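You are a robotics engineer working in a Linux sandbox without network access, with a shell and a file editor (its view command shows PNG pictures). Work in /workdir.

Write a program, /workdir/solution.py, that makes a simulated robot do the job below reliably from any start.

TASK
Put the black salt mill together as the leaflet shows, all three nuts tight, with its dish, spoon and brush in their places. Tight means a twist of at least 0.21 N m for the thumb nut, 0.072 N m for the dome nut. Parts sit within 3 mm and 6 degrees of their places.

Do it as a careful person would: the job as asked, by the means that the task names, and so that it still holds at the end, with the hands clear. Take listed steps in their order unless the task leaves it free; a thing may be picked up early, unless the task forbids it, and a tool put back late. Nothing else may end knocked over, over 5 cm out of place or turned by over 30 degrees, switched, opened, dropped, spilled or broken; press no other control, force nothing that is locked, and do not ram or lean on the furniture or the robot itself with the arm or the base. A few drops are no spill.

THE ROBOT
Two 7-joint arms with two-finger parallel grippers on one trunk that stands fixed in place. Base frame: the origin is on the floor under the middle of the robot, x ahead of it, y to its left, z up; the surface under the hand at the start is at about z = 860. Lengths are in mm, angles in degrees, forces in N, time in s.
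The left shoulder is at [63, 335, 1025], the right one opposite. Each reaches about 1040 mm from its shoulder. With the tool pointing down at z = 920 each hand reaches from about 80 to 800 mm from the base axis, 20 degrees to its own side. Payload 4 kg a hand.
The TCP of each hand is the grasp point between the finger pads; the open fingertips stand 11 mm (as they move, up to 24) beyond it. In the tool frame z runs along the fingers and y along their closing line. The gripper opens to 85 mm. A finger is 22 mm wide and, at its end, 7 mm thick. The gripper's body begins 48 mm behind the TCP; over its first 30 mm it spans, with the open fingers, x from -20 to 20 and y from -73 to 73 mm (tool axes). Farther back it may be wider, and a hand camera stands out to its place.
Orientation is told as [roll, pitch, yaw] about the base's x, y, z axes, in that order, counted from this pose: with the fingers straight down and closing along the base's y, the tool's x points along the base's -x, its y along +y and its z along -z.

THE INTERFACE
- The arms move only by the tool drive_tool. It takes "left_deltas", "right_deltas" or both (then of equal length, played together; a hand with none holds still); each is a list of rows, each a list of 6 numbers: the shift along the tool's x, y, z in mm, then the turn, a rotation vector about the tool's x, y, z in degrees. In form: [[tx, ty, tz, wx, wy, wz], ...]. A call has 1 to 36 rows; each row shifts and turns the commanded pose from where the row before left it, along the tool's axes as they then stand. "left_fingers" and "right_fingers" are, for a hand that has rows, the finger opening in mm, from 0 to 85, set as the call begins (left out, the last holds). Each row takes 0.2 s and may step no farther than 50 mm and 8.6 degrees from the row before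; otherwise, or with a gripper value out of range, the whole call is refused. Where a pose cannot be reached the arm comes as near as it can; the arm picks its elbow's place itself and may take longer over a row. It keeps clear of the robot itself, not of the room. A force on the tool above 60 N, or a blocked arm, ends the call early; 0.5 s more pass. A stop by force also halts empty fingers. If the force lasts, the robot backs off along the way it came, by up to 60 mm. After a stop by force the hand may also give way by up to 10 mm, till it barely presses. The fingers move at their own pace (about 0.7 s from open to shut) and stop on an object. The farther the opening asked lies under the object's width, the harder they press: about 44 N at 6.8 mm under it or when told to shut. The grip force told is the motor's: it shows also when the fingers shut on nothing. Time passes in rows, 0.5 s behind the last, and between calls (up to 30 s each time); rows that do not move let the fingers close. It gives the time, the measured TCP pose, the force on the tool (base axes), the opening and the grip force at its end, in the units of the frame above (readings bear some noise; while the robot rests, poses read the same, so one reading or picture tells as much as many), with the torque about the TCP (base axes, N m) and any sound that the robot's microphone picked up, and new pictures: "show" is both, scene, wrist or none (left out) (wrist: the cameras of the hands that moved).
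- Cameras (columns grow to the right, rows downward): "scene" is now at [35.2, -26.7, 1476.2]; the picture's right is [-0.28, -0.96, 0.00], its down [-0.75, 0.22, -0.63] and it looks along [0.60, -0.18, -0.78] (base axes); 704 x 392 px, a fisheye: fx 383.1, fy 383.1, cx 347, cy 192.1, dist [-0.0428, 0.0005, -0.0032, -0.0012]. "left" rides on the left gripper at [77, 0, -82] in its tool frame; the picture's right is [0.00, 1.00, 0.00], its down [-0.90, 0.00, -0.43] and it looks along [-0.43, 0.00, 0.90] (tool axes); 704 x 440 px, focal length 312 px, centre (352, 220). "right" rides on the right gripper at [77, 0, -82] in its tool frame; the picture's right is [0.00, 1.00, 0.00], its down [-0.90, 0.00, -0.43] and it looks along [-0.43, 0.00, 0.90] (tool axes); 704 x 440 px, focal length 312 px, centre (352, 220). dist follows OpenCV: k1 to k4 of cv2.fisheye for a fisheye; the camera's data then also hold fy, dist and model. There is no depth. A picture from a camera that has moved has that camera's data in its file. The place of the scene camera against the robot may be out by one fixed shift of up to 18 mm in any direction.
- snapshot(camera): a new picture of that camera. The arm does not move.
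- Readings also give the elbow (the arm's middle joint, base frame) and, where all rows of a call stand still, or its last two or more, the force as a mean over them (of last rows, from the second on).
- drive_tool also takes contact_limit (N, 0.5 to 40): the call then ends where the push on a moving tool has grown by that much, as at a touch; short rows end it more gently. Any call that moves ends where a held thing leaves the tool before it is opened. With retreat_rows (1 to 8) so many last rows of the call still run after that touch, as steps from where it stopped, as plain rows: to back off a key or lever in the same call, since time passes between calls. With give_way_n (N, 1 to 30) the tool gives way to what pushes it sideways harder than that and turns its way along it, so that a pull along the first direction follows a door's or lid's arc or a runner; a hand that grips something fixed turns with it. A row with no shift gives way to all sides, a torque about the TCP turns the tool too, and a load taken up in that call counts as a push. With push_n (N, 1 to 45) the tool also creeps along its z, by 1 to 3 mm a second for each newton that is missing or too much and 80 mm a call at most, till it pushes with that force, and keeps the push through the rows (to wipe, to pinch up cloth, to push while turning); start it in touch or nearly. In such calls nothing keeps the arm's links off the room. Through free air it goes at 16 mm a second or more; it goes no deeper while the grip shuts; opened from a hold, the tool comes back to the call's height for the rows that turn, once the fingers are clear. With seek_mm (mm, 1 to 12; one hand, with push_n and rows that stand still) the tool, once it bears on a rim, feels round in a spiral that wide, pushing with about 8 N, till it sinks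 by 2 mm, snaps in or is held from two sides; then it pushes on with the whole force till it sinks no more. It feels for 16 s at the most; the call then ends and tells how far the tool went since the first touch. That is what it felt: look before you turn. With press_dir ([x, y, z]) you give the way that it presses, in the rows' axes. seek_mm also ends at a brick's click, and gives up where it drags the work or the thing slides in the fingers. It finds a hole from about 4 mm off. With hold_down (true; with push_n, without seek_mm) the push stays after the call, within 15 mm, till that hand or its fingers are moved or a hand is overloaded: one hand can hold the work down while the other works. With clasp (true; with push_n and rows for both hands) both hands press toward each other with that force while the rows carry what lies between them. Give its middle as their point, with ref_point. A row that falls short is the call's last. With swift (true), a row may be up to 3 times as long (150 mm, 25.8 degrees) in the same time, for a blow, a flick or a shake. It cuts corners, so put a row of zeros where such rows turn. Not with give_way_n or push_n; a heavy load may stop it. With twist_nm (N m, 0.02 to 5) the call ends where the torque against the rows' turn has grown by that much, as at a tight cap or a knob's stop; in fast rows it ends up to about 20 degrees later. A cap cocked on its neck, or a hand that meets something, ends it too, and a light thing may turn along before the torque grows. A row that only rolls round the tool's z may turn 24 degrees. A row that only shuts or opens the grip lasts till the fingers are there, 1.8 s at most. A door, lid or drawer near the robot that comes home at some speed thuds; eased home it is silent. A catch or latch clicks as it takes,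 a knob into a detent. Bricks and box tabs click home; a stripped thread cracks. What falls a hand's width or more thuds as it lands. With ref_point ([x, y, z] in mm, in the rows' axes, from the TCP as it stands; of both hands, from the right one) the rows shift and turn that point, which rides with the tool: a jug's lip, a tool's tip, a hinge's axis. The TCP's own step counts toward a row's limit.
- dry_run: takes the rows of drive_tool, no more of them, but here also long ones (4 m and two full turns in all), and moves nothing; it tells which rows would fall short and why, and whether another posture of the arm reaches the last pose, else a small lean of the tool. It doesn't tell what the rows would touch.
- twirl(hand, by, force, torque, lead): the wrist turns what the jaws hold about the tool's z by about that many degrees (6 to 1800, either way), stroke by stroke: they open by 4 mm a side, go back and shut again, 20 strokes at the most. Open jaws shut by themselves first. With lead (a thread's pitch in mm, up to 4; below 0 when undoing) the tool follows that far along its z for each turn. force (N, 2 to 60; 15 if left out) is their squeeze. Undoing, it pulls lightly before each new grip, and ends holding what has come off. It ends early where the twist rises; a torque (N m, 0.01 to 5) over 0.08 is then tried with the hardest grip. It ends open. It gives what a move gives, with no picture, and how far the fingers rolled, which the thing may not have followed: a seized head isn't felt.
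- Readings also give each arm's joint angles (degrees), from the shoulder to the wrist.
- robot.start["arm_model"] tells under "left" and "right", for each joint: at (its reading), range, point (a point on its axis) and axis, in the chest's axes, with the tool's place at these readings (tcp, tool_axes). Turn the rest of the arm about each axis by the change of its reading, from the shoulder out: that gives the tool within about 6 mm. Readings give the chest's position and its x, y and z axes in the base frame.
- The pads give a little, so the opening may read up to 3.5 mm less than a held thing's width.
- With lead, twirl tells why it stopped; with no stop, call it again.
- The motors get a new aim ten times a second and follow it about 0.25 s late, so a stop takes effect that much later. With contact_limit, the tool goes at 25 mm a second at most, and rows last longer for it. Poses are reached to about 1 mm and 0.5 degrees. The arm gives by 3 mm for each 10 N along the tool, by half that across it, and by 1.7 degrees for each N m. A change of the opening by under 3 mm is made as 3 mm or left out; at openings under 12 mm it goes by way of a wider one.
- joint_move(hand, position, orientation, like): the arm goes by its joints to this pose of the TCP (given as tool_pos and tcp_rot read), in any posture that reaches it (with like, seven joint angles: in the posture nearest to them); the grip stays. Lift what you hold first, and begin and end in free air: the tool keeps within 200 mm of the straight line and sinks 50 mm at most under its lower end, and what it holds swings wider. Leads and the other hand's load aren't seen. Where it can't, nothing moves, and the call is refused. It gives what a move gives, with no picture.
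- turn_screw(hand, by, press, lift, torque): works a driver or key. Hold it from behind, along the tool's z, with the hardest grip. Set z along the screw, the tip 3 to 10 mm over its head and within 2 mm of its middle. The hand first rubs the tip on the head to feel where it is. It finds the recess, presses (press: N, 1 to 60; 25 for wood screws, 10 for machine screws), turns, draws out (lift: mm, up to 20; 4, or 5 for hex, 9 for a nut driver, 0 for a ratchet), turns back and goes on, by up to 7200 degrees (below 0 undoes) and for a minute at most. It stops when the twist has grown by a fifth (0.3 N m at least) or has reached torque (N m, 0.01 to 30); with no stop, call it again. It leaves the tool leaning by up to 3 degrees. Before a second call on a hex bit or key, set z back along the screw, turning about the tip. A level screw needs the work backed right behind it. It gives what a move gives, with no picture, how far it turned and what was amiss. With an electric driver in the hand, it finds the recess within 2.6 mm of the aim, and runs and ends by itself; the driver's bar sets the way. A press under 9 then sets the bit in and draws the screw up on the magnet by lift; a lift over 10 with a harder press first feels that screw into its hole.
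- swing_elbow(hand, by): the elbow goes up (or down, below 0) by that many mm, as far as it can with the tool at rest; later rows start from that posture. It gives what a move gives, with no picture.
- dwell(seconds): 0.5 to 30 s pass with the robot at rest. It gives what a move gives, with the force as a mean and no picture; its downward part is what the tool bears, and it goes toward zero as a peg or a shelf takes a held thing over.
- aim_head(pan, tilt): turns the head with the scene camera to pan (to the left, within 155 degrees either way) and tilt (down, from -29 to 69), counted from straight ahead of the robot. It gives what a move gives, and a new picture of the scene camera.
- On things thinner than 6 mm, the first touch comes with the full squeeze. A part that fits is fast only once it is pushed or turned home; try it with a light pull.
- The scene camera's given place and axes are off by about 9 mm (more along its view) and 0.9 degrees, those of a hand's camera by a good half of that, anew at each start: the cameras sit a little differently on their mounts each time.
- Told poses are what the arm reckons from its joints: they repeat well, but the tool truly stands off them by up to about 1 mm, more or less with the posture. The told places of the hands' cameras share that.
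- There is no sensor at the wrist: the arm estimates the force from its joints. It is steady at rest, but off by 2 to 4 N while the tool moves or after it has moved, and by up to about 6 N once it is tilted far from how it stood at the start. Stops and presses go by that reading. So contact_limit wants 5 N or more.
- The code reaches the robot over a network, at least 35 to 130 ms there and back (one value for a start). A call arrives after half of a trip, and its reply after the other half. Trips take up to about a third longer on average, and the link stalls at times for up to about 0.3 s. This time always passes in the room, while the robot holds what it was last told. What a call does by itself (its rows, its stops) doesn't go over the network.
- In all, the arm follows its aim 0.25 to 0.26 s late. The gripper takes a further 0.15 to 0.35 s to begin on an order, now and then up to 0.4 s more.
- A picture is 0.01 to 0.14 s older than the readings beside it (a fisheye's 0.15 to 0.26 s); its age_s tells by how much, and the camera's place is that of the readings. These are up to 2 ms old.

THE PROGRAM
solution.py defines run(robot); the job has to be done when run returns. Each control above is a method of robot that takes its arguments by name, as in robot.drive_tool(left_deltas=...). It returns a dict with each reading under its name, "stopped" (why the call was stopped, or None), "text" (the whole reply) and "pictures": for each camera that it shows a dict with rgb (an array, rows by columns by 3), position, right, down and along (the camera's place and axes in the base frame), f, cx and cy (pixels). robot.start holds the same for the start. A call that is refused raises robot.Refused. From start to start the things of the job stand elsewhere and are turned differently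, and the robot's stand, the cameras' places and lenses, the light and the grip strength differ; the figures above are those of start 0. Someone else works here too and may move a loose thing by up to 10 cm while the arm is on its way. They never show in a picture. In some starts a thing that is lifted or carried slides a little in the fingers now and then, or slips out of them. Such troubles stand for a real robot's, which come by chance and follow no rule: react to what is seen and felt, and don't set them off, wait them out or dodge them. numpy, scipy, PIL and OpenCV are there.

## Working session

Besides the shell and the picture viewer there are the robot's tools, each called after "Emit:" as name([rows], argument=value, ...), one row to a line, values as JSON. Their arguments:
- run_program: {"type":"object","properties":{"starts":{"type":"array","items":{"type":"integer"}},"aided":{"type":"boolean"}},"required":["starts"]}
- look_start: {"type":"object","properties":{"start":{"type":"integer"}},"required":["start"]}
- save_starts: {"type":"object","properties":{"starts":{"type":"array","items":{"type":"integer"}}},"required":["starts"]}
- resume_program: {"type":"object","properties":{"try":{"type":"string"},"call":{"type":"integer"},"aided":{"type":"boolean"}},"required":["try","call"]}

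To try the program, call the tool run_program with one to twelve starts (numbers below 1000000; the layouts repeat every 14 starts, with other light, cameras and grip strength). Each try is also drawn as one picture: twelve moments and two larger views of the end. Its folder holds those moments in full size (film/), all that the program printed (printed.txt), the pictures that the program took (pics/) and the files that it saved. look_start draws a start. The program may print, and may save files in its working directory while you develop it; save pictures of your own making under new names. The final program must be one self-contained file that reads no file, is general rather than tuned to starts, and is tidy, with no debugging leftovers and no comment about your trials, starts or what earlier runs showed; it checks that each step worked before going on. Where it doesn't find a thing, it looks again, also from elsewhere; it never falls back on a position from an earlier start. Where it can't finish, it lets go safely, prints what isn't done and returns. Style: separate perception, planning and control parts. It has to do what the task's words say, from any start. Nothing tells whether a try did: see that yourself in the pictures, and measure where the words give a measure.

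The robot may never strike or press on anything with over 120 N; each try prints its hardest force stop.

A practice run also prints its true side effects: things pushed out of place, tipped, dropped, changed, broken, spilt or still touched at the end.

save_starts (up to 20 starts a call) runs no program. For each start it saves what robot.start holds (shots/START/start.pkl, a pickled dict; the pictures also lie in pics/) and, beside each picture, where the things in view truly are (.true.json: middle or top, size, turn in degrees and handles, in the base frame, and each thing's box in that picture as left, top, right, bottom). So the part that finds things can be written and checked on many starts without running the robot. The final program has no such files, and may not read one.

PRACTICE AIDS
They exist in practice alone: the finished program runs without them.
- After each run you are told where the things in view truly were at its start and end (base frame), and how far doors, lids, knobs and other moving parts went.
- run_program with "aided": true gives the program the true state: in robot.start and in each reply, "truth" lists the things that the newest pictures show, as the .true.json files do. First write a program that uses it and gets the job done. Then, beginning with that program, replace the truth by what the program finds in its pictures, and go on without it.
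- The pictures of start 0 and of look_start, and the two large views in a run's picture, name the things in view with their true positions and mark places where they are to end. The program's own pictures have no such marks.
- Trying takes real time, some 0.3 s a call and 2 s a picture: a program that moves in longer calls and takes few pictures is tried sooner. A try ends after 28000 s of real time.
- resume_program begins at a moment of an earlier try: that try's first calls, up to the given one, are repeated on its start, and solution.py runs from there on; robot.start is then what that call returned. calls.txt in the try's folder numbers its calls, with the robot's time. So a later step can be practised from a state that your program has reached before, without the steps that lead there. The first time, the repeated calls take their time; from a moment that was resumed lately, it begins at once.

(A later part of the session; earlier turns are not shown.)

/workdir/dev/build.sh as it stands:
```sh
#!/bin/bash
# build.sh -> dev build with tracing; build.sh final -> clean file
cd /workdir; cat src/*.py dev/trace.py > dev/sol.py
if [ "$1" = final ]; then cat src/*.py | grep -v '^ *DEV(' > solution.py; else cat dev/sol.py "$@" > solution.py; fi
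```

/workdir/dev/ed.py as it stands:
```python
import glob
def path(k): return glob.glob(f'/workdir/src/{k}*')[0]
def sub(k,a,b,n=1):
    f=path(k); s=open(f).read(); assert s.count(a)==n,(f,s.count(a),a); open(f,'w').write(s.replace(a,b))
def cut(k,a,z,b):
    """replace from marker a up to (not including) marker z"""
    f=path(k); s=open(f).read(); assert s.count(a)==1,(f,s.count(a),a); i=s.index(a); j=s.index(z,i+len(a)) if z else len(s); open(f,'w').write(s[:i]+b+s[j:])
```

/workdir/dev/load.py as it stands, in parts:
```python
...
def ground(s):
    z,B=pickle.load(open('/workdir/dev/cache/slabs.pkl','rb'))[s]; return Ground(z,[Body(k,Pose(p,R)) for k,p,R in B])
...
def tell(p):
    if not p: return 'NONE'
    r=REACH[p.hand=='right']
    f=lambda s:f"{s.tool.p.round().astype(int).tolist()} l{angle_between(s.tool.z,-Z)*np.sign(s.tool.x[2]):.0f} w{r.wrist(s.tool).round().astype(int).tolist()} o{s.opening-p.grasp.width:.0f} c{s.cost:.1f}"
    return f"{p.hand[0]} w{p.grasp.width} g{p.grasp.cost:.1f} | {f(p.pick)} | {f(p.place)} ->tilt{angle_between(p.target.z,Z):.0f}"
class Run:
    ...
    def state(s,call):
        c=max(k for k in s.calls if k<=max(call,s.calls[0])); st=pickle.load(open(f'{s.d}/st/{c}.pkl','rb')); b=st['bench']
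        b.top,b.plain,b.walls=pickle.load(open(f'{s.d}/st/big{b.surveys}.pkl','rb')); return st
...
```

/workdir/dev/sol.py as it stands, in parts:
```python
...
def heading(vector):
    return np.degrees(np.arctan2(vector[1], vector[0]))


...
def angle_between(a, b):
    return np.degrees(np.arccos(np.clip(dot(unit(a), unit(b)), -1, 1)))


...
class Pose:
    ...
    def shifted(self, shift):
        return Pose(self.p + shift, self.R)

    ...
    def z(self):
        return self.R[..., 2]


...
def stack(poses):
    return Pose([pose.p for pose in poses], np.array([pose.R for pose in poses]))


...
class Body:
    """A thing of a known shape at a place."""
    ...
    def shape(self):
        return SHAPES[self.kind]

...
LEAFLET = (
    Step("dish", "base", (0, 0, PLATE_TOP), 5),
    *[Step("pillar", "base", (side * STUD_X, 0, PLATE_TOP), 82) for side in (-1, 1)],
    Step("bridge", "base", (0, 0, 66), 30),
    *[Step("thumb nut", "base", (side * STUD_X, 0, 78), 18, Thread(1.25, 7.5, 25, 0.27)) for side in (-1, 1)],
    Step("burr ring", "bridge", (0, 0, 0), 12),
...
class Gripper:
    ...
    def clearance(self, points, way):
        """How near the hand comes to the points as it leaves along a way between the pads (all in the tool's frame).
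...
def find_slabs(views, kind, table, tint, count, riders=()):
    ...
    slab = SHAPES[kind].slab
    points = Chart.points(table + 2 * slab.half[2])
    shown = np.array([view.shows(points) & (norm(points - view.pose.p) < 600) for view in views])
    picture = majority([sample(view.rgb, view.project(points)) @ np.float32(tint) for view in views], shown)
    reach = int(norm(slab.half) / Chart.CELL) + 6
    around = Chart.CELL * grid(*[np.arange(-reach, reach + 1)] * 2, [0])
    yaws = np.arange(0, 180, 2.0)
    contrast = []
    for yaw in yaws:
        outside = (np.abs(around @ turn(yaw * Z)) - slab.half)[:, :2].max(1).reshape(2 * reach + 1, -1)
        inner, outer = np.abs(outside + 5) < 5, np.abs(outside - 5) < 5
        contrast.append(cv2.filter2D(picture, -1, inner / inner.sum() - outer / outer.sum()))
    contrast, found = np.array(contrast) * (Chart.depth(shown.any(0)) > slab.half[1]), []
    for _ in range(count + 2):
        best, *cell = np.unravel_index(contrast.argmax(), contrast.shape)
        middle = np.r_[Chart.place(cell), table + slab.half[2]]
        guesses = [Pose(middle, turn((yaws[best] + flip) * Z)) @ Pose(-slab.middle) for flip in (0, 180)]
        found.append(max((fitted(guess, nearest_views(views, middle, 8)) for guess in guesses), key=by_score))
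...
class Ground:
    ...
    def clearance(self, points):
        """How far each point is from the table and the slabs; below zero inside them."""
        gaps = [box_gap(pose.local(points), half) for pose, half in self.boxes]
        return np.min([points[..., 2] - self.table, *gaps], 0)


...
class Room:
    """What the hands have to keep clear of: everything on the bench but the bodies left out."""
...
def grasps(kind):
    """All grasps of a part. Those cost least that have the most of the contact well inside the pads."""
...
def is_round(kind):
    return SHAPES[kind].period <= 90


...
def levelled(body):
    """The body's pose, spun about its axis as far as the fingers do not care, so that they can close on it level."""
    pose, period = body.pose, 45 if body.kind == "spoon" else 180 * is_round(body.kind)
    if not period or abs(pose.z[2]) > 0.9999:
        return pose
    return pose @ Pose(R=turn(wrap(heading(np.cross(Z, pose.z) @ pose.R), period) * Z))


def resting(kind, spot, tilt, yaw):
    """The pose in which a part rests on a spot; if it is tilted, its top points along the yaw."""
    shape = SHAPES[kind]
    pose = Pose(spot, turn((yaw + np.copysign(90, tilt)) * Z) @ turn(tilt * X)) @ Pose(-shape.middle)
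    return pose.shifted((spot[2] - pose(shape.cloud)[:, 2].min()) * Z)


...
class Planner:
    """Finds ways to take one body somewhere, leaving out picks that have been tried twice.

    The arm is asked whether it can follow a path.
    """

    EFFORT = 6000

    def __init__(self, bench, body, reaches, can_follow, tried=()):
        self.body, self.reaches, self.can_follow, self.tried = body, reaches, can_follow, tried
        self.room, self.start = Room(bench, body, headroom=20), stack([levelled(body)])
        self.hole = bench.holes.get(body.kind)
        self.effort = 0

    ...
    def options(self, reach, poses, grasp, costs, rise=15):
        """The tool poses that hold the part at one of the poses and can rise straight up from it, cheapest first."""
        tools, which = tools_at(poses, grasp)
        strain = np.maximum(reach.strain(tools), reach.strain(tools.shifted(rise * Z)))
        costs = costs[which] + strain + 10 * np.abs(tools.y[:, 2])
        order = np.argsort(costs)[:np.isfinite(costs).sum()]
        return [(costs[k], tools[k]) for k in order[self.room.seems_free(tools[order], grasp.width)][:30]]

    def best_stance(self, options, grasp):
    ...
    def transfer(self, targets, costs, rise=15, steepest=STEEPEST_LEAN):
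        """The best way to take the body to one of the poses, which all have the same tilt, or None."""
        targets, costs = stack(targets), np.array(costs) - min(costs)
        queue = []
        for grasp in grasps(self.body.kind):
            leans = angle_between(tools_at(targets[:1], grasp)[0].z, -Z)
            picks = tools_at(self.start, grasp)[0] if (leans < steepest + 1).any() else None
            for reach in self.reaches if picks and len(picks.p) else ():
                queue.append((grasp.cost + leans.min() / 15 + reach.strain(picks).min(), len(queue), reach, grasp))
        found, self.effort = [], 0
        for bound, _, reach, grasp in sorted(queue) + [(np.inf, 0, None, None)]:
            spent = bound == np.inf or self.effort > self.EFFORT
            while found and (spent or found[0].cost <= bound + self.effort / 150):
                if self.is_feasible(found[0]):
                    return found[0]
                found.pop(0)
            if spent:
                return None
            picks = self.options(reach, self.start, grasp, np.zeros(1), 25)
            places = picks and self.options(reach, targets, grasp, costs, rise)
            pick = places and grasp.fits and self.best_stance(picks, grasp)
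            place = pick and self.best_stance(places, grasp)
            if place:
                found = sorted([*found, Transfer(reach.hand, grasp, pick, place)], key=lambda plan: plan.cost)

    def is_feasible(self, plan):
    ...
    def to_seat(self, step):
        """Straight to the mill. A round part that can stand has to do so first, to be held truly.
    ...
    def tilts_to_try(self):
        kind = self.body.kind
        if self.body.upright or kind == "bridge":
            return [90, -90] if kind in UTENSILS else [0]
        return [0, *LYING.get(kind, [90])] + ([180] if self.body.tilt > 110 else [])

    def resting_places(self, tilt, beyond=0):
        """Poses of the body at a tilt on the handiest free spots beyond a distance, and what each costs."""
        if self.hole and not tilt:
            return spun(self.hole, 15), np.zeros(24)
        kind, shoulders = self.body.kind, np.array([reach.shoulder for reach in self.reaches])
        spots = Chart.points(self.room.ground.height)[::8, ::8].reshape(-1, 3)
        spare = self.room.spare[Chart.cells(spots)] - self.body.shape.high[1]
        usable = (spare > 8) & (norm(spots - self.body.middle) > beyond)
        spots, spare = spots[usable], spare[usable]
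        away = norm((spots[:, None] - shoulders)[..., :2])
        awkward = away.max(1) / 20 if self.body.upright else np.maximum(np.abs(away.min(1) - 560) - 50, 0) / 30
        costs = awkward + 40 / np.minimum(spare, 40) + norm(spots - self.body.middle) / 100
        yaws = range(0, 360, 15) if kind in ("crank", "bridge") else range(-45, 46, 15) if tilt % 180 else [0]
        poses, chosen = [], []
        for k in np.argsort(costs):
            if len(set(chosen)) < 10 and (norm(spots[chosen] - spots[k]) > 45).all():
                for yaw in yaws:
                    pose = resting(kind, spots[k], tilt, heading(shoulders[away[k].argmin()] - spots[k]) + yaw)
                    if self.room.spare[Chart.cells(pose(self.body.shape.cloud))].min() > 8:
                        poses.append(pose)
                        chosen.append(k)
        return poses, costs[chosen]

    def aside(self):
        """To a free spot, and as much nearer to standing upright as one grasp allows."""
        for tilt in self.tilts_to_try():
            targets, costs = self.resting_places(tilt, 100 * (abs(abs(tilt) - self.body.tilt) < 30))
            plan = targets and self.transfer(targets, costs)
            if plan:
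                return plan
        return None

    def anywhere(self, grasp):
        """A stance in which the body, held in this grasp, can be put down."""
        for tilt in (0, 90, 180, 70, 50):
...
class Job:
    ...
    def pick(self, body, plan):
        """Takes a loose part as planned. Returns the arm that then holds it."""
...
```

```bash
cd /workdir/dev && export OMP_NUM_THREADS=1 OPENBLAS_NUM_THREADS=1; cat > e1.py <<'E'
from ed import *
sub('44','''    def resting_places(self, tilt, beyond=0):
        """Poses of the body at a tilt on the handiest free spots beyond a distance, and what each costs."""
''','''    def resting_places(self, tilt, beyond=0, spread=45):
        """Poses of the body at a tilt on the handiest free spots beyond a distance, and what each costs.

        A lying part points its top at the nearer shoulder, give or take the spread: so it is best stood up.
        """
''')
sub('44','''        yaws = range(0, 360, 15) if kind in ("crank", "bridge") else range(-45, 46, 15) if tilt % 180 else [0]
''','''        spread = 180 if kind in ("crank", "bridge") else spread if tilt % 180 else 0
''')
sub('44','''                for yaw in yaws:
                    pose = resting(''','''                for yaw in range(-spread, min(spread + 1, 180), 15):
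                    pose = resting(''')
sub('44','''        for tilt in self.tilts_to_try():
            targets, costs = self.resting_places(tilt, 100 * (abs(abs(tilt) - self.body.tilt) < 30))
            plan = targets and self.transfer(targets, costs)
            if plan:
                return plan
        return None
''','''        for tilt in self.tilts_to_try():
            unchanged = abs(abs(tilt) - self.body.tilt) < 30
            for spread in (45, 90, 180) if tilt % 180 and is_round(self.body.kind) and not unchanged else (45,):
                targets, costs = self.resting_places(tilt, 100 * unchanged, spread)
                plan = targets and self.transfer(targets, costs)
                if plan:
                    return plan
        return None
''')
E
python3 e1.py; ./build.sh; cat > t38.py <<'E'
from load import *
r=Run('021_start47'); st=[s for s in LEAFLET if s.kind=='thumb nut']
for c in (453,486,519,585,630,663,739):
    s=r.state(c); B=s['bench']; b=next(b for b in B.loose if b.kind=='thumb nut'); step=next(x for x in st if x not in B.mounted); print(c,b.middle)
    for k in range(6):
        t=time.time(); P=Planner(B,b,REACH,lambda *a:True); p=P.to_seat(step)
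        if p: print('   SEAT'); break
        p=P.aside(); print('   ',tell(p),round(time.time()-t,1))
        if not p: break
        b.pose=p.target
E
python3 t38.py; cat mc.py
```

```text
453 [684.13  88.87 867.44]
    r w29.6 g7.7 | [684, 81, 887] l-30 w[60, 27, -136] o9 c4.8 | [583, 215, 901] l60 w[56, 59, 44] o16 c7.4 ->tilt90 4.0
    l w29.6 g5.3 | [567, 245, 911] l-25 w[25, -13, 114] o16 c5.7 | [563, 196, 899] l70 w[40, 69, 78] o16 c7.9 ->tilt0 1.9
   SEAT
486 [647.81 186.4  884.49]
    l w29.6 g4.5 | [648, 186, 904] l-0 w[72, 0, -5] o16 c0.0 | [552, 234, 905] l0 w[59, 0, 0] o16 c0.0 ->tilt180 5.5
    l w29.6 g10.5 | [553, 218, 901] l60 w[106, 41, 97] o16 c6.0 | [584, 197, 909] l-30 w[102, 16, -51] o16 c2.0 ->tilt90 1.8
    l w29.6 g5.7 | [565, 228, 904] l50 w[11, -47, -60] o16 c6.6 | [579, 200, 906] l-40 w[103, 27, -70] o16 c2.8 ->tilt0 1.5
   SEAT
519 [552.98 233.36 884.46]
    l w29.6 g4.5 | [553, 233, 904] l-0 w[59, 0, -24] o16 c0.0 | [648, 186, 905] l0 w[72, 0, 0] o16 c0.0 ->tilt180 5.5
    l w29.6 g10.5 | [637, 174, 901] l60 w[37, 60, 64] o16 c6.3 | [560, 172, 909] l-30 w[99, 16, -49] o16 c2.9 ->tilt90 1.9
    l w29.6 g4.5 | [543, 202, 906] l40 w[20, -37, -56] o16 c4.1 | [553, 221, 903] l-50 w[95, 37, -80] o16 c5.1 ->tilt0 1.3
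   SEAT
585 [552.96 209.59 884.48]
    l w29.6 g4.5 | [553, 210, 904] l-0 w[59, 0, -13] o16 c0.0 | [504, 66, 886] l0 w[58, 0, -30] o16 c0.0 ->tilt180 5.7
    l w29.6 g10.5 | [490, 58, 883] l60 w[33, 60, 77] o9 c6.6 | [560, 172, 909] l-30 w[99, 16, -49] o16 c3.1 ->tilt90 1.9
    l w29.6 g4.5 | [543, 202, 906] l40 w[20, -37, -56] o16 c4.1 | [553, 221, 903] l-50 w[95, 37, -80] o16 c5.1 ->tilt0 1.2
   SEAT
630 [504.65  66.21 866.16]
    r w29.6 g9.3 | [495, 70, 885] l45 w[43, -45, -66] o16 c4.3 | [553, 215, 904] l-45 w[34, 38, -140] o16 c8.1 ->tilt90 3.2
    l w29.6 g5.7 | [551, 255, 904] l50 w[60, -48, -84] o16 c5.3 | [579, 200, 906] l-40 w[103, 27, -70] o16 c2.8 ->tilt0 1.3
   SEAT
663 [553.13 185.39 884.49]
    l w29.6 g4.5 | [553, 185, 904] l0 w[60, 0, 68] o16 c0.0 | [504, 66, 886] l0 w[58, 0, -30] o16 c0.0 ->tilt180 5.4
    l w29.6 g10.5 | [490, 58, 883] l60 w[33, 60, 77] o9 c6.6 | [560, 172, 909] l-30 w[99, 16, -49] o16 c3.1 ->tilt90 1.8
    l w29.6 g4.5 | [543, 202, 906] l40 w[20, -37, -56] o16 c4.1 | [553, 221, 903] l-50 w[95, 37, -80] o16 c5.1 ->tilt0 1.2
   SEAT
739 [503.87  65.94 866.32]
    r w29.6 g9.9 | [490, 64, 883] l55 w[-17, -41, -44] o16 c10.0 | [518, 152, 908] l-35 w[104, 32, -104] o16 c10.6 ->tilt90 1.8
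    r w29.6 g4.2 | [493, 170, 909] l-25 w[82, -25, 105] o16 c3.3 | [536, 191, 900] l65 w[49, -65, -51] o16 c7.0 ->tilt0 1.6
   SEAT
"""Monte Carlo of dropped parts: mc.py seed n [kinds..]"""
from load import *
from scipy.spatial import ConvexHull
def settle_pose(kind,R):
    """roll the convex hull quasi-statically to a stable face"""
    sh=SHAPES[kind]; P=sh.cloud[ConvexHull(sh.cloud).vertices]; com=sh.cloud.mean(0); P=P-com
    h=lambda d:(P@d.T).max(0)
    d=-Z@R
    for rad in (3,1,.3):
        for _ in range(200):
            a=unit(np.cross(d,[.3,.5,.81])); b=np.cross(d,a)
            c=unit(np.array([d+np.radians(rad)*(cos(t)*a+sin(t)*b) for t in range(0,360,6)])); k=h(c).argmin()
            if h(c)[k]>h(d[None])[0]-1e-3: break
            d=c[k]
    return swing(R@d,-Z)@R
def rest(kind,spot,R):
    sh=SHAPES[kind]; R=settle_pose(kind,R); pose=Pose(spot,R)@Pose(-sh.middle)
    b=Body(kind,pose.shifted((spot[2]-pose(sh.cloud)[:,2].min())*Z))
    return b
def scene(rng,kinds):
    while True:
        s=rng.integers(14); B=bench(s); B.holes={}; B.lost=[]; B.plain|=Chart.distance_to(np.vstack([B.rims,clouds(B.mill+B.loose)]))<25
        st=rng.choice([x for x in LEAFLET if not kinds or x.kind in kinds])
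        sh=base_shift(B,REACH)
        if sh is not None: B.move_mill(Pose(sh))
        for x in LEAFLET:
            c=[b for b in B.loose if b.kind==x.kind]; src=min(c,key=lambda b:not b.upright) if c else None
            if src: B.loose.remove(src)
            if x is st: break
            B.mounted[x]=Body(x.kind,B.seat(x)@Pose(R=turn(-90*Z*(x.kind=='crank'))))
        if not src: continue
        if st.kind in UTENSILS: B.holes[st.kind]=src.pose
        G=B.ground
        for _ in range(30):
            p=src.middle+rng.random()*(B.seat(st).p-src.middle)+rng.normal(0,35,3); p[2]=G.height[Chart.cells(p)]
            R=Rotation.random(random_state=rng).as_matrix()
            b=rest(st.kind,p,R); b=stood_up(b,G) or b
            o=clouds(B.mill[1:]+B.loose+[]); bc=B.base.cloud; o=np.vstack([o,bc[bc[:,2]>B.base.pose.p[2]+15]])
            if G.clearance(b.cloud).min()>-0.5 and cKDTree(o).query(b.cloud)[0].min()>1.5 and not overlaps(b,B.mill[1:]+B.loose): B.loose.insert(0,b); return s,B,st,b
if __name__=='__main__':
  for seed in eval(sys.argv[1]) if ',' in sys.argv[1] else range(int(sys.argv[1]),int(sys.argv[1])+int(sys.argv[2])):
    rng=np.random.default_rng(seed); s,B,st,b=scene(rng,sys.argv[3:]); t0=time.time()
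    out=f"{seed} L{s} {st.kind} at{b.middle.round().astype(int).tolist()} mill{B.base.pose.local(b.middle).round().astype(int).tolist()} t{b.tilt:.0f}:"
    for k in range(5):
        P=Planner(B,b,REACH,lambda *a:True); p=P.to_seat(st); direct=bool(p); p=p or P.aside()
        if not p:
            t=P.drag(); sh=t and t[2]
            if t:
                B.loose.remove(b); m=b.middle+sh; b=rest(b.kind,np.r_[m[:2],B.ground.height[Chart.cells(m)]],b.pose.R); b=stood_up(b,B.ground) or b; B.loose.insert(0,b)
                out+=f" DRAG{sh[:2].round()}l{angle_between(t[1].z,-Z):.0f}"; continue
            out+=f' shift{sh}'
        if not p or direct: break
        B.loose.remove(b); b=Body(b.kind,p.target)
        if not b.upright: m=b.middle; b=rest(b.kind,np.r_[m[:2],B.ground.height[Chart.cells(m)]],b.pose.R); b=stood_up(b,B.ground) or b
        B.loose.insert(0,b); out+=f" w{p.grasp.width:.0f}c{p.cost:.0f}>t{angle_between(p.target.z,Z):.0f}/{b.tilt:.0f}"
    print('ok  ' if direct else 'FAIL',out,f'D{p.cost:.0f}' if direct else 'NONE' if not p else 'LOOP',f'{time.time()-t0:.0f}s',flush=True)
```

```bash
cd /workdir && cat src/38_detect.py src/36_bench.py src/34_fit.py
```

```text
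# =============================================================================
# Perception: finding the parts, however they lie
# =============================================================================

# Parts that are told apart together; the plainer ones come first.
LOOKALIKES = (("bridge",), ("cover",), ("dish", "hopper"), ("pillar", "grip"), ("burr ring",), ("crank",),
              ("spoon", "brush"), ("shaft",), ("thumb nut", "dome nut", "spacer"))

# What a fit has to score to count as that part.
LEAST_SCORE = {"bridge": 0.6, "cover": 0.5, "dish": 0.48, "hopper": 0.34, "pillar": 0.52, "grip": 0.5,
               "burr ring": 0.44, "crank": 0.5, "spoon": 0.5, "brush": 0.48, "shaft": 0.38,
               "thumb nut": 0.38, "dome nut": 0.45, "spacer": 0.45}


class Stencil:
    """Probe points of a shape as an eye sees it: on its edges, on its face and just around it."""

    COUNTS = (40, 16, 16)

    def __init__(self, shape, eye):
        edges, rim = shape.outline(eye)
        sight = unit(eye - shape.middle)
        edges = choose(edges, norm(np.cross(edges[:, 3:6], sight)) * np.where(rim, 1, 0.5), self.COUNTS[0])
        face = shape.face(eye)
        face = choose(face, face[:, 3:6] @ sight, self.COUNTS[1])
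        self.points = np.vstack([edges[:, :3], face[:, :3], self._halo(shape, eye)])
        self.tangents, self.materials = edges[:, 3:6], face[:, 6].astype(int)

    def _halo(self, shape, eye):
        camera = Pose(eye, swing(Z, shape.middle - eye))
        seen, distance = camera.local(shape.cloud), norm(shape.middle - eye)
        hull = cv2.convexHull(np.float32(distance * seen[:, :2] / seen[:, 2:]))[:, 0]
        sides = np.roll(hull, -1, 0) - hull
        ring = np.vstack([corner + spread(norm(side), 1)[:, None] * side + 5 * unit(side[::-1] * [1, -1])
                          for corner, side in zip(hull, sides)])
        return camera(choose(np.c_[ring, np.full(len(ring), distance)], np.ones(len(ring)), self.COUNTS[2]))


def choose(rows, weights, count):
    """A fixed number of the rows, spread evenly by their weights."""
    return rows[np.searchsorted(np.cumsum(weights) / weights.sum(), spread(count, 1))]


@lru_cache(maxsize=None)
def stencil(kind, polar, azimuth):
    shape = SHAPES[kind]
    return Stencil(shape, shape.middle + 280 * (sin(polar) * level(azimuth) + cos(polar) * Z))


def stencils(kind, eyes):
    """The probe points, edge tangents and materials for each eye (all in the shape's frame)."""
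    shape = SHAPES[kind]
    sights = eyes - shape.middle
    polars, azimuths = 10 * np.rint(angle_between(sights, Z) / 10), heading(sights.T)
    if shape.period > 90:
        azimuths, spins = 30 * np.rint(azimuths / 30), np.eye(3)
    else:
        azimuths, spins = 0 * azimuths, Rotation.from_rotvec(-azimuths[:, None] * Z, degrees=True).as_matrix()
    chosen = [stencil(kind, *key) for key in zip(polars.tolist(), azimuths.tolist())]
    return (np.array([s.points for s in chosen]) @ spins, np.array([s.tangents for s in chosen]) @ spins,
            np.array([s.materials for s in chosen]))


@lru_cache(maxsize=None)
def postures(kind):
    """Rotations in which a part may stand, lie or lean, and how high its middle is then."""
    shape = SHAPES[kind]
    if kind == "bridge":
        angles = grid(np.arange(0, 180, 4), (-12, -6, 0, 6, 12), (-20, 0, 20))
    elif kind == "crank":
        angles = grid(np.arange(0, 360, 9), (-16, 0, 16), (-90, -60, -22, 0, 22, 60, 90, 180))
    else:
        step = min(22.5, 400 / shape.radius)
        tilts = np.linspace(0, 180, 2 * round(90 / step) + 1)
        tilts = tilts[(tilts <= 90) | (not shape.reversible)]
        tilts = tilts[(tilts == 0) | (np.abs(tilts - 90) < 30) | (not shape.sunk)]
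        angles = [(360 * k, tilt, 0) for tilt in tilts for k in spread(360 * sin(tilt), step)]
    rotations = Rotation.from_euler("ZYX", angles, degrees=True).as_matrix()
    if kind == "spoon":
        rotations = np.vstack([rotations[:None if spin % 180 == 90 else 1] @ turn(spin * Z)
                               for spin in range(0, 360, 30)])
    heights = -(rotations[:, 2] @ (shape.cloud - shape.middle).T).min(1)
    in_hole = (rotations[:, 2, 2] > 0.999) & (shape.sunk > 0)
    return np.vstack([rotations, rotations[in_hole]]), np.r_[heights, heights[in_hole] - shape.sunk]


def match(kind, rotations, middles, shifts, view):
    """How well a view agrees with each placing of a part after each shift."""
    shape, (on_edge, on_face, around) = SHAPES[kind], Stencil.COUNTS
    points, tangents, materials = stencils(kind, shape.middle + ((view.pose.p - middles)[:, None] @ rotations)[:, 0])
    points = middles[:, None] + (points - shape.middle) @ rotations.transpose(0, 2, 1)
    pixels = view.project(points)
    along = view.project(points[:, :on_edge] + tangents @ rotations.transpose(0, 2, 1)) - pixels[:, :on_edge]
    directions = np.rint((heading(along.T).T + 90) * DIRECTIONS / 180).astype(int) % DIRECTIONS
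    layers = np.c_[len(PALETTE) + directions, materials, np.full((len(points), around), shape.material)]
    weights = np.repeat([1 / on_edge, 0.5 / on_face, -0.4 / around], Stencil.COUNTS) * view.frames(pixels)
    moves = view.project(middles[0] + shifts) - view.project(middles[0])
    strides = [1, view.size[0]]
    cells = np.int32(layers * view.size.prod() + np.rint(pixels) @ strides)
    cells = cells[..., None] + np.int32(np.rint(moves) @ strides)
    return (np.float32(weights / 100)[:, None] @ np.float32(view.cues.take(cells, mode="clip")))[:, 0]


def guesses_at(kind, seed, views, ground, count):
    """The best few distinct placings of a part near a seed, by their rough agreement with the views."""
    shape, (rotations, heights) = SHAPES[kind], postures(kind)
    levels = ground.levels_near(seed, shape.radius + 6)
    rotations = np.tile(rotations, (len(levels), 1, 1))
    middles = grid(seed[:1], seed[1:2], (levels[:, None] + heights).ravel())
    shifts = grid(*[np.arange(-15, 16, 3)] * 2, [0])
    scores, kept = 0, np.arange(len(middles))
    for number, view in enumerate(views):
        batches = np.array_split(kept, len(kept) // 200 + 1)
        scores = scores + np.vstack([match(kind, rotations[k], middles[k], shifts, view) for k in batches]) / len(views)
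        if number:
            best = np.argsort(-scores.max(1))[:max(60, len(kept) // 3)]
            scores, kept = scores[best], kept[best]
    return distinct([Body(kind, Pose(middles[k] + shifts[row.argmax()], rotations[k]) @ Pose(-shape.middle), row.max())
                     for row, k in zip(scores, kept)], count)


def distinct(bodies, count, angle=35):
    """The best few of the bodies that differ in place or turn."""
    kept = []
    for body in sorted(bodies, key=by_score, reverse=True):
        if len(kept) < count and not any(alike(body, other, angle) for other in kept):
            kept.append(body)
    return kept


def alike(body, other, angle=35):
    return norm(body.middle - other.middle) < 6 and turn_between(body.kind, body.pose, other.pose) < angle


def turn_between(kind, pose, other):
    """By how much two poses of a part differ in turn, as far as it shows."""
    shape = SHAPES[kind]
    tilt = abs(wrap(angle_between(pose.z, other.z), 180 if shape.reversible else 360))
    return max(tilt, abs(wrap(angle_between(pose.x, other.x), shape.period)) if shape.period else 0)


def likeness(body, views, others):
    """How much the body's face has its materials' colours, and its surroundings have not."""
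    inside, outside, (on_edge, on_face, _) = [0], [0], Stencil.COUNTS
    for view in views:
        points, _, materials = stencils(body.kind, body.pose.local(view.pose.p)[None])
        points = body.pose(points[0, on_edge:])
        seen = in_sight(view, points, others) & view.shows(points)
        layers = np.r_[materials[0], np.full(len(points) - on_face, body.shape.material)]
        columns, rows = np.rint(view.project(points[seen])).astype(int).T
        values = list(view.cues[layers[seen], rows, columns] / 100)
        inside += values[:seen[:on_face].sum()]
        outside += values[seen[:on_face].sum():]
    return np.mean(inside) - np.mean(outside)


def stood_up(body, ground):
    """The body set level on the surface under it, or None if it is not nearly so."""
    shape, pose = body.shape, body.pose
    if shape.reversible and body.tilt > 90:
        pose = pose.turned(turn(180 * pose.x), body.middle)
    pose_before, pose = pose, pose.turned(swing(pose.z, Z * np.sign(pose.z[2])), body.middle)
    levels = ground.levels_near(body.middle, shape.radius)
    drops = np.r_[levels, levels[levels > ground.table] - shape.sunk] - pose(shape.cloud)[:, 2].min()
    stood = Body(body.kind, pose.shifted(min(drops, key=abs) * Z))
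    rests = -shape.sunk - 3 < ground.clearance(stood.cloud).min() < 1
    return stood if rests and norm(stood.cloud - pose_before(shape.cloud)).max() < 4.5 else None


def settle(guess, views, ground, others):
    """A guess fitted to the views, and scored by its edges, its colours and how well it rests."""
    body = refit(guess, views, FREE, others)
    stood = stood_up(body, ground)
    if stood:
        stood = refit(stood, views, STANDING, others, blurs=(1.5, 0.8))
        body = stood if stood.score > 0.8 * body.score else body
    hover = ground.clearance(body.cloud).min() if body is not stood else 0
    body.score += 0.3 * likeness(body, views, others) - np.clip(0.05 * (abs(hover) - 1.5), 0, 0.15)
    body.score *= ground.clearance(body.middle) > 0
    return body


class Scan:
    """A set of views, and what they show of each cell of the table."""

    def __init__(self, views, ground):
        self.views, self.ground, self._cues = views, ground, {}

    def chart(self, layer_of, lift):
        points = Chart.points(ndimage.uniform_filter(self.ground.height, 5) + lift)
        shown = np.array([view.shows(points) & (norm(points - view.pose.p) < 500) for view in self.views])
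        return majority([sample(np.float32(layer_of(view)), view.project(points)) for view in self.views], shown)

    def table_top(self):
        """The cells that the table covers."""
        wooden = self.chart(lambda view: view.cues[[TABLE, PALE, BRASS]].sum(0), 0) > 50
        patches = ndimage.label(ndimage.binary_opening(wooden, iterations=2))[0]
        largest = np.uint8(patches == np.bincount(patches[patches > 0]).argmax())
        return cv2.fillConvexPoly(largest, cv2.convexHull(cv2.findNonZero(largest)), 1) > 0

    def cue(self, material):
        """Where there seems to be a thing of this material."""
        if material not in self._cues:
            layer = self.chart(lambda view: view.cues[material] / 100 * (0.1 + view.busy / 255), 9)
            self._cues[material] = cv2.GaussianBlur(layer, (0, 0), 1.2)
        return self._cues[material]

    def seeds(self, kind, region, count):
        cue, points = self.cue(SHAPES[kind].material) * region, Chart.points(self.ground.height + 10)
        for _ in range(count):
            if cue.max() < 0.05:
                return
            seed = points[np.unravel_index(cue.argmax(), cue.shape)]
            cue[norm(points[..., :2] - seed[:2]) < 20] = 0
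            yield seed

    def candidates(self, kind, seeds, known, tries):
        """Fitted placings of a part near the seeds, best first."""
        def best_at(places):
            near = [(place, nearest_views(self.views, place, 6)) for place in places]
            return [guess for place, views in near if len(views) > 1
                    for guess in guesses_at(kind, place, views, self.ground, 4) if not overlaps(guess, known)]

        guesses = distinct(best_at(seeds), tries)
        guesses = distinct(guesses + best_at(guess.middle for guess in distinct(guesses, 3, 360)), tries)
        others = {*self.ground.slabs, *known}
        return distinct([settle(guess, nearest_views(self.views, guess.middle, 7), self.ground, others)
                         for guess in guesses if guess.score > 0.3 * guesses[0].score], tries)

    def find(self, kinds, region, known, lenience, seeds=24, tries=14):
        """As many of the listed parts as show in the region, beside the known bodies."""
        found = []
        for group in LOOKALIKES:
            wanted = [kind for kind in kinds if kind in group]
            taken = clouds(body for body in known + found if body not in self.ground.slabs)
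            free, options = region & (Chart.distance_to(taken) > 4), {}
            for kind in set(wanted):
                fits = self.candidates(kind, self.seeds(kind, free, seeds), known + found, tries)
                options[kind] = distinct([body for body in fits if body.score > lenience * LEAST_SCORE[kind]], 5, 360)
            found += best_together([options[kind] for kind in wanted])
        return found


def best_together(options, taken=()):
    """One body or none from each list, such that none overlap and their scores add up highest."""
    if not options:
        return list(taken)
    ways = [best_together(options[1:], (*taken, body)) for body in options[0] if not overlaps(body, taken)]
    return max([*ways, best_together(options[1:], taken)], key=lambda way: sum(body.score - 0.25 for body in way))


def overlaps(body, others):
    """Whether the body takes up room that one of the others does."""
    def within(a, b):
        if b.kind == "base":
            return norm(np.abs(b.pose.local(a.middle)) - (CUP_X, CUP_Y, PLATE_TOP + 9)) < 12
        gaps = np.abs(b.pose.local(a.cloud) - b.shape.middle) / (b.shape.high - b.shape.middle)
        return np.mean((gaps.max(1) < 1) & ((norm(gaps[:, :2]) < 1) | (b.shape.period > 90))) > 0.2

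    return any(within(body, other) or within(other, body) for other in others
               if other.kind != "board" and norm(body.middle - other.middle) < body.shape.radius + other.shape.radius)


# =============================================================================
# Perception: the table, the boards and the mill's base
# =============================================================================

class Chart:
    """The grid on which the table is mapped, seen from above."""

    CELL = 3.0
    CORNER = np.array([240.0, -750.0])
    SIZE = (240, 500)

    @classmethod
    def points(cls, height):
        flat = cls.place(np.moveaxis(np.indices(cls.SIZE), 0, -1))
        return np.dstack([flat, np.broadcast_to(height, cls.SIZE)])

    @classmethod
    def place(cls, cells):
        return cls.CORNER + cls.CELL * np.asarray(cells)

    @classmethod
    def cells(cls, points):
        cells = np.rint((np.asarray(points)[..., :2] - cls.CORNER) / cls.CELL).astype(int)
        return tuple(np.moveaxis(np.clip(cells, 0, np.array(cls.SIZE) - 1), -1, 0))

    @classmethod
    def distance_to(cls, points):
        empty = np.ones(cls.SIZE, bool)
        empty[cls.cells(points)] = False
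        return cls.depth(empty)

    @classmethod
    def depth(cls, region):
        """How far each cell lies inside the region."""
        return cls.CELL * np.minimum(cv2.distanceTransform(np.uint8(region), cv2.DIST_L2, 5), max(cls.SIZE))


def nearest_views(views, point, count):
    return sorted((view for view in views if view.shows(point)), key=lambda view: norm(view.pose.p - point))[:count]


def majority(layers, shown):
    """The median over the views that show a cell, or zero where none does."""
    ordered = np.sort(np.where(shown, layers, np.inf), 0)
    return np.nan_to_num(np.take_along_axis(ordered, shown.sum(0)[None] // 2, 0)[0], posinf=0)


def find_slabs(views, kind, table, tint, count, riders=()):
    """The boards or the base: rectangles that have more of a tint than what surrounds them.

    The riders are bodies that stand on the slab, in its frame.
    """
    def fitted(pose, near):
        motion, share = fit([Body(kind, pose), *moved(riders, pose)], near, STANDING, blurs=WIDE)
        return Body(kind, motion @ pose, share)

    slab = SHAPES[kind].slab
    points = Chart.points(table + 2 * slab.half[2])
    shown = np.array([view.shows(points) & (norm(points - view.pose.p) < 600) for view in views])
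    picture = majority([sample(view.rgb, view.project(points)) @ np.float32(tint) for view in views], shown)
    reach = int(norm(slab.half) / Chart.CELL) + 6
    around = Chart.CELL * grid(*[np.arange(-reach, reach + 1)] * 2, [0])
    yaws = np.arange(0, 180, 2.0)
    contrast = []
    for yaw in yaws:
        outside = (np.abs(around @ turn(yaw * Z)) - slab.half)[:, :2].max(1).reshape(2 * reach + 1, -1)
        inner, outer = np.abs(outside + 5) < 5, np.abs(outside - 5) < 5
        contrast.append(cv2.filter2D(picture, -1, inner / inner.sum() - outer / outer.sum()))
    contrast, found = np.array(contrast) * (Chart.depth(shown.any(0)) > slab.half[1]), []
    for _ in range(count + 2):
        best, *cell = np.unravel_index(contrast.argmax(), contrast.shape)
        middle = np.r_[Chart.place(cell), table + slab.half[2]]
        guesses = [Pose(middle, turn((yaws[best] + flip) * Z)) @ Pose(-slab.middle) for flip in (0, 180)]
        found.append(max((fitted(guess, nearest_views(views, middle, 8)) for guess in guesses), key=by_score))
        contrast[:, norm(points - middle) < 2 * slab.half[1]] = 0
    return [body for body in sorted(found, key=by_score)[-count:] if body.score > 0.3]


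def find_walls(points, table):
    """The leaflet and whatever else stands tall behind the work, each as a sheet of points with room to spare."""
    points = points[points[:, 2] > table + 25]
    points = points[cKDTree(points).query(points, 6)[0][:, -1] < 20]
    patches = ndimage.label(Chart.distance_to(points) < 24)[0][Chart.cells(points)]
    walls = [np.zeros((0, 3))]
    for patch in np.flatnonzero(np.bincount(patches) > 25):
        face = points[patches == patch]
        for _ in range(3):
            slopes = np.linalg.lstsq(np.c_[face[:, 1:], np.ones(len(face))], face[:, 0], rcond=None)[0]
            misses = np.abs(face @ [-1, *slopes[:2]] + slopes[2])
            face = face[misses < 3 * np.median(misses) + 2]
        if np.ptp(face[:, 1]) > 220 or face[:, 0].min() > 850:
            sheet = grid(np.arange(face[:, 1].min() - 45, face[:, 1].max() + 50, 5), np.arange(table, table + 280, 4))
            walls.append(np.c_[sheet @ slopes[:2] + slopes[2] - 4, sheet])
    return np.vstack(walls)


class Ground:
    """The level surfaces on which things rest: the table, and the slabs on it."""

    def __init__(self, table, slabs):
        self.table, self.slabs = table, slabs
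        self.boxes = [(body.pose @ Pose(body.shape.slab.middle), body.shape.slab.half) for body in slabs]
        self.height = np.full(Chart.SIZE, table)
        self.surface = np.zeros(Chart.SIZE, int)
        for number, (pose, half) in enumerate(self.boxes, 1):
            inside = (np.abs(pose.local(Chart.points(pose.p[2]))) < half).all(-1)
            self.height[inside], self.surface[inside] = pose.p[2] + half[2], number

    def levels_near(self, point, reach):
        around = point[:2] + grid(*[np.linspace(-reach, reach, 7)] * 2)
        return np.unique(self.height[Chart.cells(around)])

    def clearance(self, points):
        """How far each point is from the table and the slabs; below zero inside them."""
        gaps = [box_gap(pose.local(points), half) for pose, half in self.boxes]
        return np.min([points[..., 2] - self.table, *gaps], 0)


# =============================================================================
# Perception: fitting a shape's outline to pictures
# =============================================================================

def in_sight(view, points, others):
    """Which points the view shows, behind neither the fingers nor other bodies."""
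    eye = view.pose.p
    seen = view.frames(view.project(points), 4)
    seen &= ~gripper(view.opening).hides(view.tool.local(points), view.tool.local(eye))
    if seen.any():
        middle = points.mean(0)
        extent, ray = norm(points - middle).max(), unit(middle - eye)
        for other in others:
            if norm(np.cross(other.middle - eye, ray)) < extent + other.shape.radius:
                seen &= ~other.shape.hides(other.pose.local(points - 1.5 * ray), other.pose.local(eye))
    return seen


class Trace:
    """The picture edges that lie across the outline of some bodies in one view."""

    def __init__(self, bodies, view, others, pivot, reach):
        points, tangents, weights = [], [], []
        for body in bodies:
            edges, rim = body.shape.outline(body.pose.local(view.pose.p))
            at = body.pose(edges[:, :3])
            seen = in_sight(view, at, [b for b in (*bodies, *others) if b is not body])
            points.append(at[seen])
            tangents.append(edges[seen, 3:6] @ body.pose.R.T)
            weights.append(np.where(rim[seen], 1.0, 0.5) * body.shape.step)
        self.points, self.weights = np.vstack(points), np.concatenate(weights)
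        local = view.pose.local(self.points)
        self.pixels = view.project(self.points)
        along = view.project(self.points + np.vstack(tangents)) - self.pixels
        self.weights *= norm(along)
        across = unit(along[:, ::-1] * [-1, 1])
        pull = np.c_[across, -dot(across, local[:, :2]) / local[:, 2]] * view.focal / local[:, 2:]
        pull = pull @ view.pose.R.T
        self.slopes = np.c_[pull, np.radians(np.cross(self.points - pivot, pull))]
        self.offsets, self.strengths = view.edges_across(self.pixels, across, reach)


def stiffness(shift, spin, axes=np.eye(3)):
    """How firmly a pose is known, from its leeway along and about three axes."""
    both = np.kron(np.eye(2), axes)
    return both @ np.diag(np.r_[np.broadcast_to(shift, 3), np.broadcast_to(spin, 3)] ** -2.0) @ both.T


FREE = stiffness(20, 30)
STANDING = stiffness((20, 20, 0.15), (0.1, 0.1, 30))
SLIDING = stiffness((20, 20, 0.003), (0.003, 0.003, 30))
SHIFTING = stiffness((3, 3, 0.003), 0.003)
WIDE = (5.0, 3.0, 1.5, 0.8)


def fit(bodies, views, prior=FREE, others=(), blurs=(3.0, 1.5, 0.8)):
    """Moves the bodies as one until their outline lies on the pictures' edges.

    Returns the motion and the share of the outline that has then found an edge.
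    """
    pivot, x = bodies[0].middle, np.zeros(6)
    motion, share = Pose(), 0.0
    for blur in blurs if views else ():
        traces = [Trace(moved(bodies, motion), view, others, pivot + x[:3], round(2.5 * blur + 1)) for view in views]
        slopes, offsets, strengths, weights = (np.concatenate([getattr(t, name) for t in traces])
                                               for name in ("slopes", "offsets", "strengths", "weights"))
        if weights.sum() < 15:
            return motion, 0.0
        step = np.zeros(6)
        for _ in range(8):
            gaps = offsets - (slopes @ step)[:, None]
            votes = strengths * np.exp(-0.5 * (gaps / blur) ** 2)
            share = votes.max(1) @ weights / weights.sum()
            votes *= (0.3 * weights / (votes.sum(1) + 0.2) / blur ** 2)[:, None]
            step += np.linalg.solve((slopes.T * votes.sum(1)) @ slopes + prior,
                                    slopes.T @ dot(votes, gaps) - prior @ (x + step))
        motion = motion.turned(turn(step[3:]), pivot + x[:3]).shifted(step[:3])
        x += step
    return motion, share


def refit(body, views, prior=FREE, others=(), blurs=(3.0, 1.5, 0.8)):
    motion, share = fit([body], views, prior, others, blurs)
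    return Body(body.kind, motion @ body.pose, share)
```

```bash
cd /workdir/dev && export OMP_NUM_THREADS=1 OPENBLAS_NUM_THREADS=1; cat > t39.py <<'E'
from load import *
r=Run('021_start47')
for c in (486,519):
    s=r.state(c); B=s['bench']; b=next(b for b in B.loose if b.kind=='thumb nut')
    print(c,b.middle,b.tilt,B.ground.clearance(b.cloud).min(),heading(b.pose.x),b.pose.z)
    for dz in (0,.05,.1,.2,.4):
        q=Body(b.kind,b.pose.shifted(dz*Z)); P=Planner(B,b,REACH,lambda *a:True); P.start=stack([levelled(q)])
        n={}
        for g in grasps(b.kind):
            o=P.options(REACH[0],P.start,g,np.zeros(1),25)
            if o and g.fits and P.best_stance(o,g): n.setdefault(round(angle_between(o[0][1].z,-Z)),[]).append(round(g.cost,1))
        print(dz,{k:(len(v),min(v)) for k,v in sorted(n.items())})
E
python3 t39.py
```

```text
486 [647.81 186.4  884.49] 179.99647127264637 -1.4205905377757384 11.619684507323994 [-0. -0. -1.]
0 {0: (10, np.float64(4.5)), 5: (12, np.float64(6.1)), 10: (6, np.float64(6.1)), 15: (4, np.float64(7.5)), 20: (2, np.float64(8.7)), 25: (2, np.float64(8.8)), 30: (2, np.float64(8.8)), 35: (2, np.float64(9.0)), 40: (2, np.float64(9.1))}
0.05 {0: (10, np.float64(4.5)), 5: (12, np.float64(6.1)), 10: (8, np.float64(6.1)), 15: (4, np.float64(7.5)), 20: (2, np.float64(8.7)), 25: (2, np.float64(8.8)), 30: (2, np.float64(8.8)), 35: (2, np.float64(9.0)), 40: (2, np.float64(9.1))}
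0.1 {0: (10, np.float64(4.5)), 5: (14, np.float64(5.8)), 10: (8, np.float64(6.1)), 15: (4, np.float64(7.5)), 20: (2, np.float64(8.7)), 25: (2, np.float64(8.8)), 30: (2, np.float64(8.8)), 35: (2, np.float64(9.0)), 40: (2, np.float64(9.1))}
0.2 {0: (10, np.float64(4.5)), 5: (14, np.float64(5.8)), 10: (8, np.float64(6.1)), 15: (4, np.float64(7.5)), 20: (2, np.float64(8.7)), 25: (2, np.float64(8.8)), 30: (2, np.float64(8.8)), 35: (2, np.float64(9.0)), 40: (2, np.float64(9.1)), 45: (2, np.float64(9.3))}
0.4 {0: (10, np.float64(4.5)), 5: (14, np.float64(5.8)), 10: (8, np.float64(6.1)), 15: (6, np.float64(7.0)), 20: (4, np.float64(7.6)), 25: (2, np.float64(8.8)), 30: (2, np.float64(8.8)), 35: (2, np.float64(9.0)), 40: (2, np.float64(9.1)), 45: (2, np.float64(9.3)), 50: (1, np.float64(9.6))}
519 [552.98 233.36 884.46] 179.9902106932005 -0.8811086430649269 10.314360624090675 [-0.  0. -1.]
0 {0: (10, np.float64(4.5)), 5: (12, np.float64(6.1)), 10: (6, np.float64(6.1)), 15: (4, np.float64(7.5)), 20: (2, np.float64(8.7)), 25: (2, np.float64(8.8)), 30: (2, np.float64(8.8)), 35: (2, np.float64(9.0))}
0.05 {0: (10, np.float64(4.5)), 5: (12, np.float64(6.1)), 10: (6, np.float64(6.1)), 15: (4, np.float64(7.5)), 20: (2, np.float64(8.7)), 25: (2, np.float64(8.8)), 30: (2, np.float64(8.8)), 35: (2, np.float64(9.0)), 40: (2, np.float64(9.1))}
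0.1 {0: (10, np.float64(4.5)), 5: (12, np.float64(6.1)), 10: (8, np.float64(6.1)), 15: (4, np.float64(7.5)), 20: (2, np.float64(8.7)), 25: (2, np.float64(8.8)), 30: (2, np.float64(8.8)), 35: (2, np.float64(9.0)), 40: (2, np.float64(9.1))}
0.2 {0: (10, np.float64(4.5)), 5: (14, np.float64(5.8)), 10: (8, np.float64(6.1)), 15: (4, np.float64(7.5)), 20: (2, np.float64(8.7)), 25: (2, np.float64(8.8)), 30: (2, np.float64(8.8)), 35: (2, np.float64(9.0)), 40: (2, np.float64(9.1)), 45: (2, np.float64(9.3))}
0.4 {0: (10, np.float64(4.5)), 5: (14, np.float64(5.8)), 10: (8, np.float64(6.1)), 15: (6, np.float64(7.0)), 20: (4, np.float64(7.6)), 25: (2, np.float64(8.8)), 30: (2, np.float64(8.8)), 35: (2, np.float64(9.0)), 40: (2, np.float64(9.1)), 45: (2, np.float64(9.3)), 50: (2, np.float64(9.6))}
```

```bash
cd /workdir/dev && export OMP_NUM_THREADS=1 OPENBLAS_NUM_THREADS=1; cat > e1.py <<'E'
from ed import *
sub('44','''    The arm is asked whether it can follow a path.
    """
''','''    The arm is asked whether it can follow a path. A body that seems to stand a little inside the ground is
    planned for as if it stood on it.
    """
''')
sub('44','''        self.room, self.start = Room(bench, body, headroom=20), stack([levelled(body)])
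''','''        self.room = Room(bench, body, headroom=20)
        stands = abs(body.pose.z[2]) > 0.9999 and not body.shape.sunk
        self.inside = stands * np.clip(-self.room.ground.clearance(body.cloud).min(), 0, 1.5) * Z
        self.start = stack([levelled(body).shifted(self.inside)])
''')
sub('44','''            if place:
                found = sorted(''','''            if place:
                pick.tool = pick.tool.shifted(-self.inside / 2)
                found = sorted(''')
E
python3 e1.py; ./build.sh; python3 t38.py
```

```text
453 [684.13  88.87 867.44]
    r w29.6 g7.7 | [684, 81, 887] l-30 w[60, 27, -136] o9 c4.8 | [583, 215, 901] l60 w[56, 59, 44] o16 c7.4 ->tilt90 3.1
    l w29.6 g5.3 | [567, 245, 911] l-25 w[25, -13, 114] o16 c5.7 | [563, 196, 899] l70 w[40, 69, 78] o16 c7.9 ->tilt0 1.5
   SEAT
486 [647.81 186.4  884.49]
    l w29.6 g6.7 | [637, 177, 900] l60 w[25, 59, 62] o16 c6.3 | [559, 173, 908] l-30 w[98, 16, -49] o16 c2.9 ->tilt90 1.3
    l w29.6 g4.5 | [543, 202, 906] l40 w[20, -37, -56] o16 c4.1 | [553, 221, 903] l-50 w[95, 37, -80] o16 c5.1 ->tilt0 1.0
   SEAT
519 [552.98 233.36 884.46]
    l w29.6 g10.5 | [552, 217, 901] l60 w[96, 46, 93] o16 c6.2 | [584, 197, 909] l-30 w[102, 16, -51] o16 c2.0 ->tilt90 1.5
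    l w29.6 g5.7 | [565, 228, 904] l50 w[11, -47, -60] o16 c6.6 | [579, 200, 906] l-40 w[103, 27, -70] o16 c2.8 ->tilt0 1.2
   SEAT
585 [552.96 209.59 884.48]
    l w29.6 g10.5 | [550, 194, 901] l60 w[91, 48, 91] o16 c6.2 | [560, 197, 909] l-30 w[98, 16, -49] o16 c2.0 ->tilt90 1.5
    l w29.6 g4.3 | [544, 223, 908] l-30 w[29, -26, 128] o16 c4.1 | [548, 195, 901] l60 w[88, 49, 90] o16 c6.3 ->tilt0 1.1
   SEAT
630 [504.65  66.21 866.16]
    l w29.6 g9.9 | [506, 81, 884] l55 w[44, -54, -78] o16 c5.9 | [520, 169, 908] l-35 w[99, -18, 48] o16 c4.8 ->tilt90 1.6
    l w29.6 g4.5 | [488, 155, 906] l40 w[18, 37, 59] o16 c4.4 | [553, 221, 903] l-50 w[95, 37, -80] o16 c5.1 ->tilt0 1.2
   SEAT
663 [553.13 185.39 884.49]
    l w29.6 g10.5 | [547, 171, 901] l60 w[80, 53, 87] o16 c6.4 | [560, 172, 909] l-30 w[99, 16, -49] o16 c2.0 ->tilt90 1.5
    l w29.6 g4.5 | [543, 202, 906] l40 w[20, -37, -56] o16 c4.1 | [553, 221, 903] l-50 w[95, 37, -80] o16 c5.1 ->tilt0 1.0
   SEAT
739 [503.87  65.94 866.32]
    l w29.6 g10.5 | [489, 59, 882] l60 w[22, 60, 75] o16 c6.9 | [560, 172, 909] l-30 w[99, 16, -49] o16 c3.1 ->tilt90 1.6
    l w29.6 g4.5 | [543, 202, 906] l40 w[20, -37, -56] o16 c4.1 | [553, 221, 903] l-50 w[95, 37, -80] o16 c5.1 ->tilt0 1.0
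   SEAT
```

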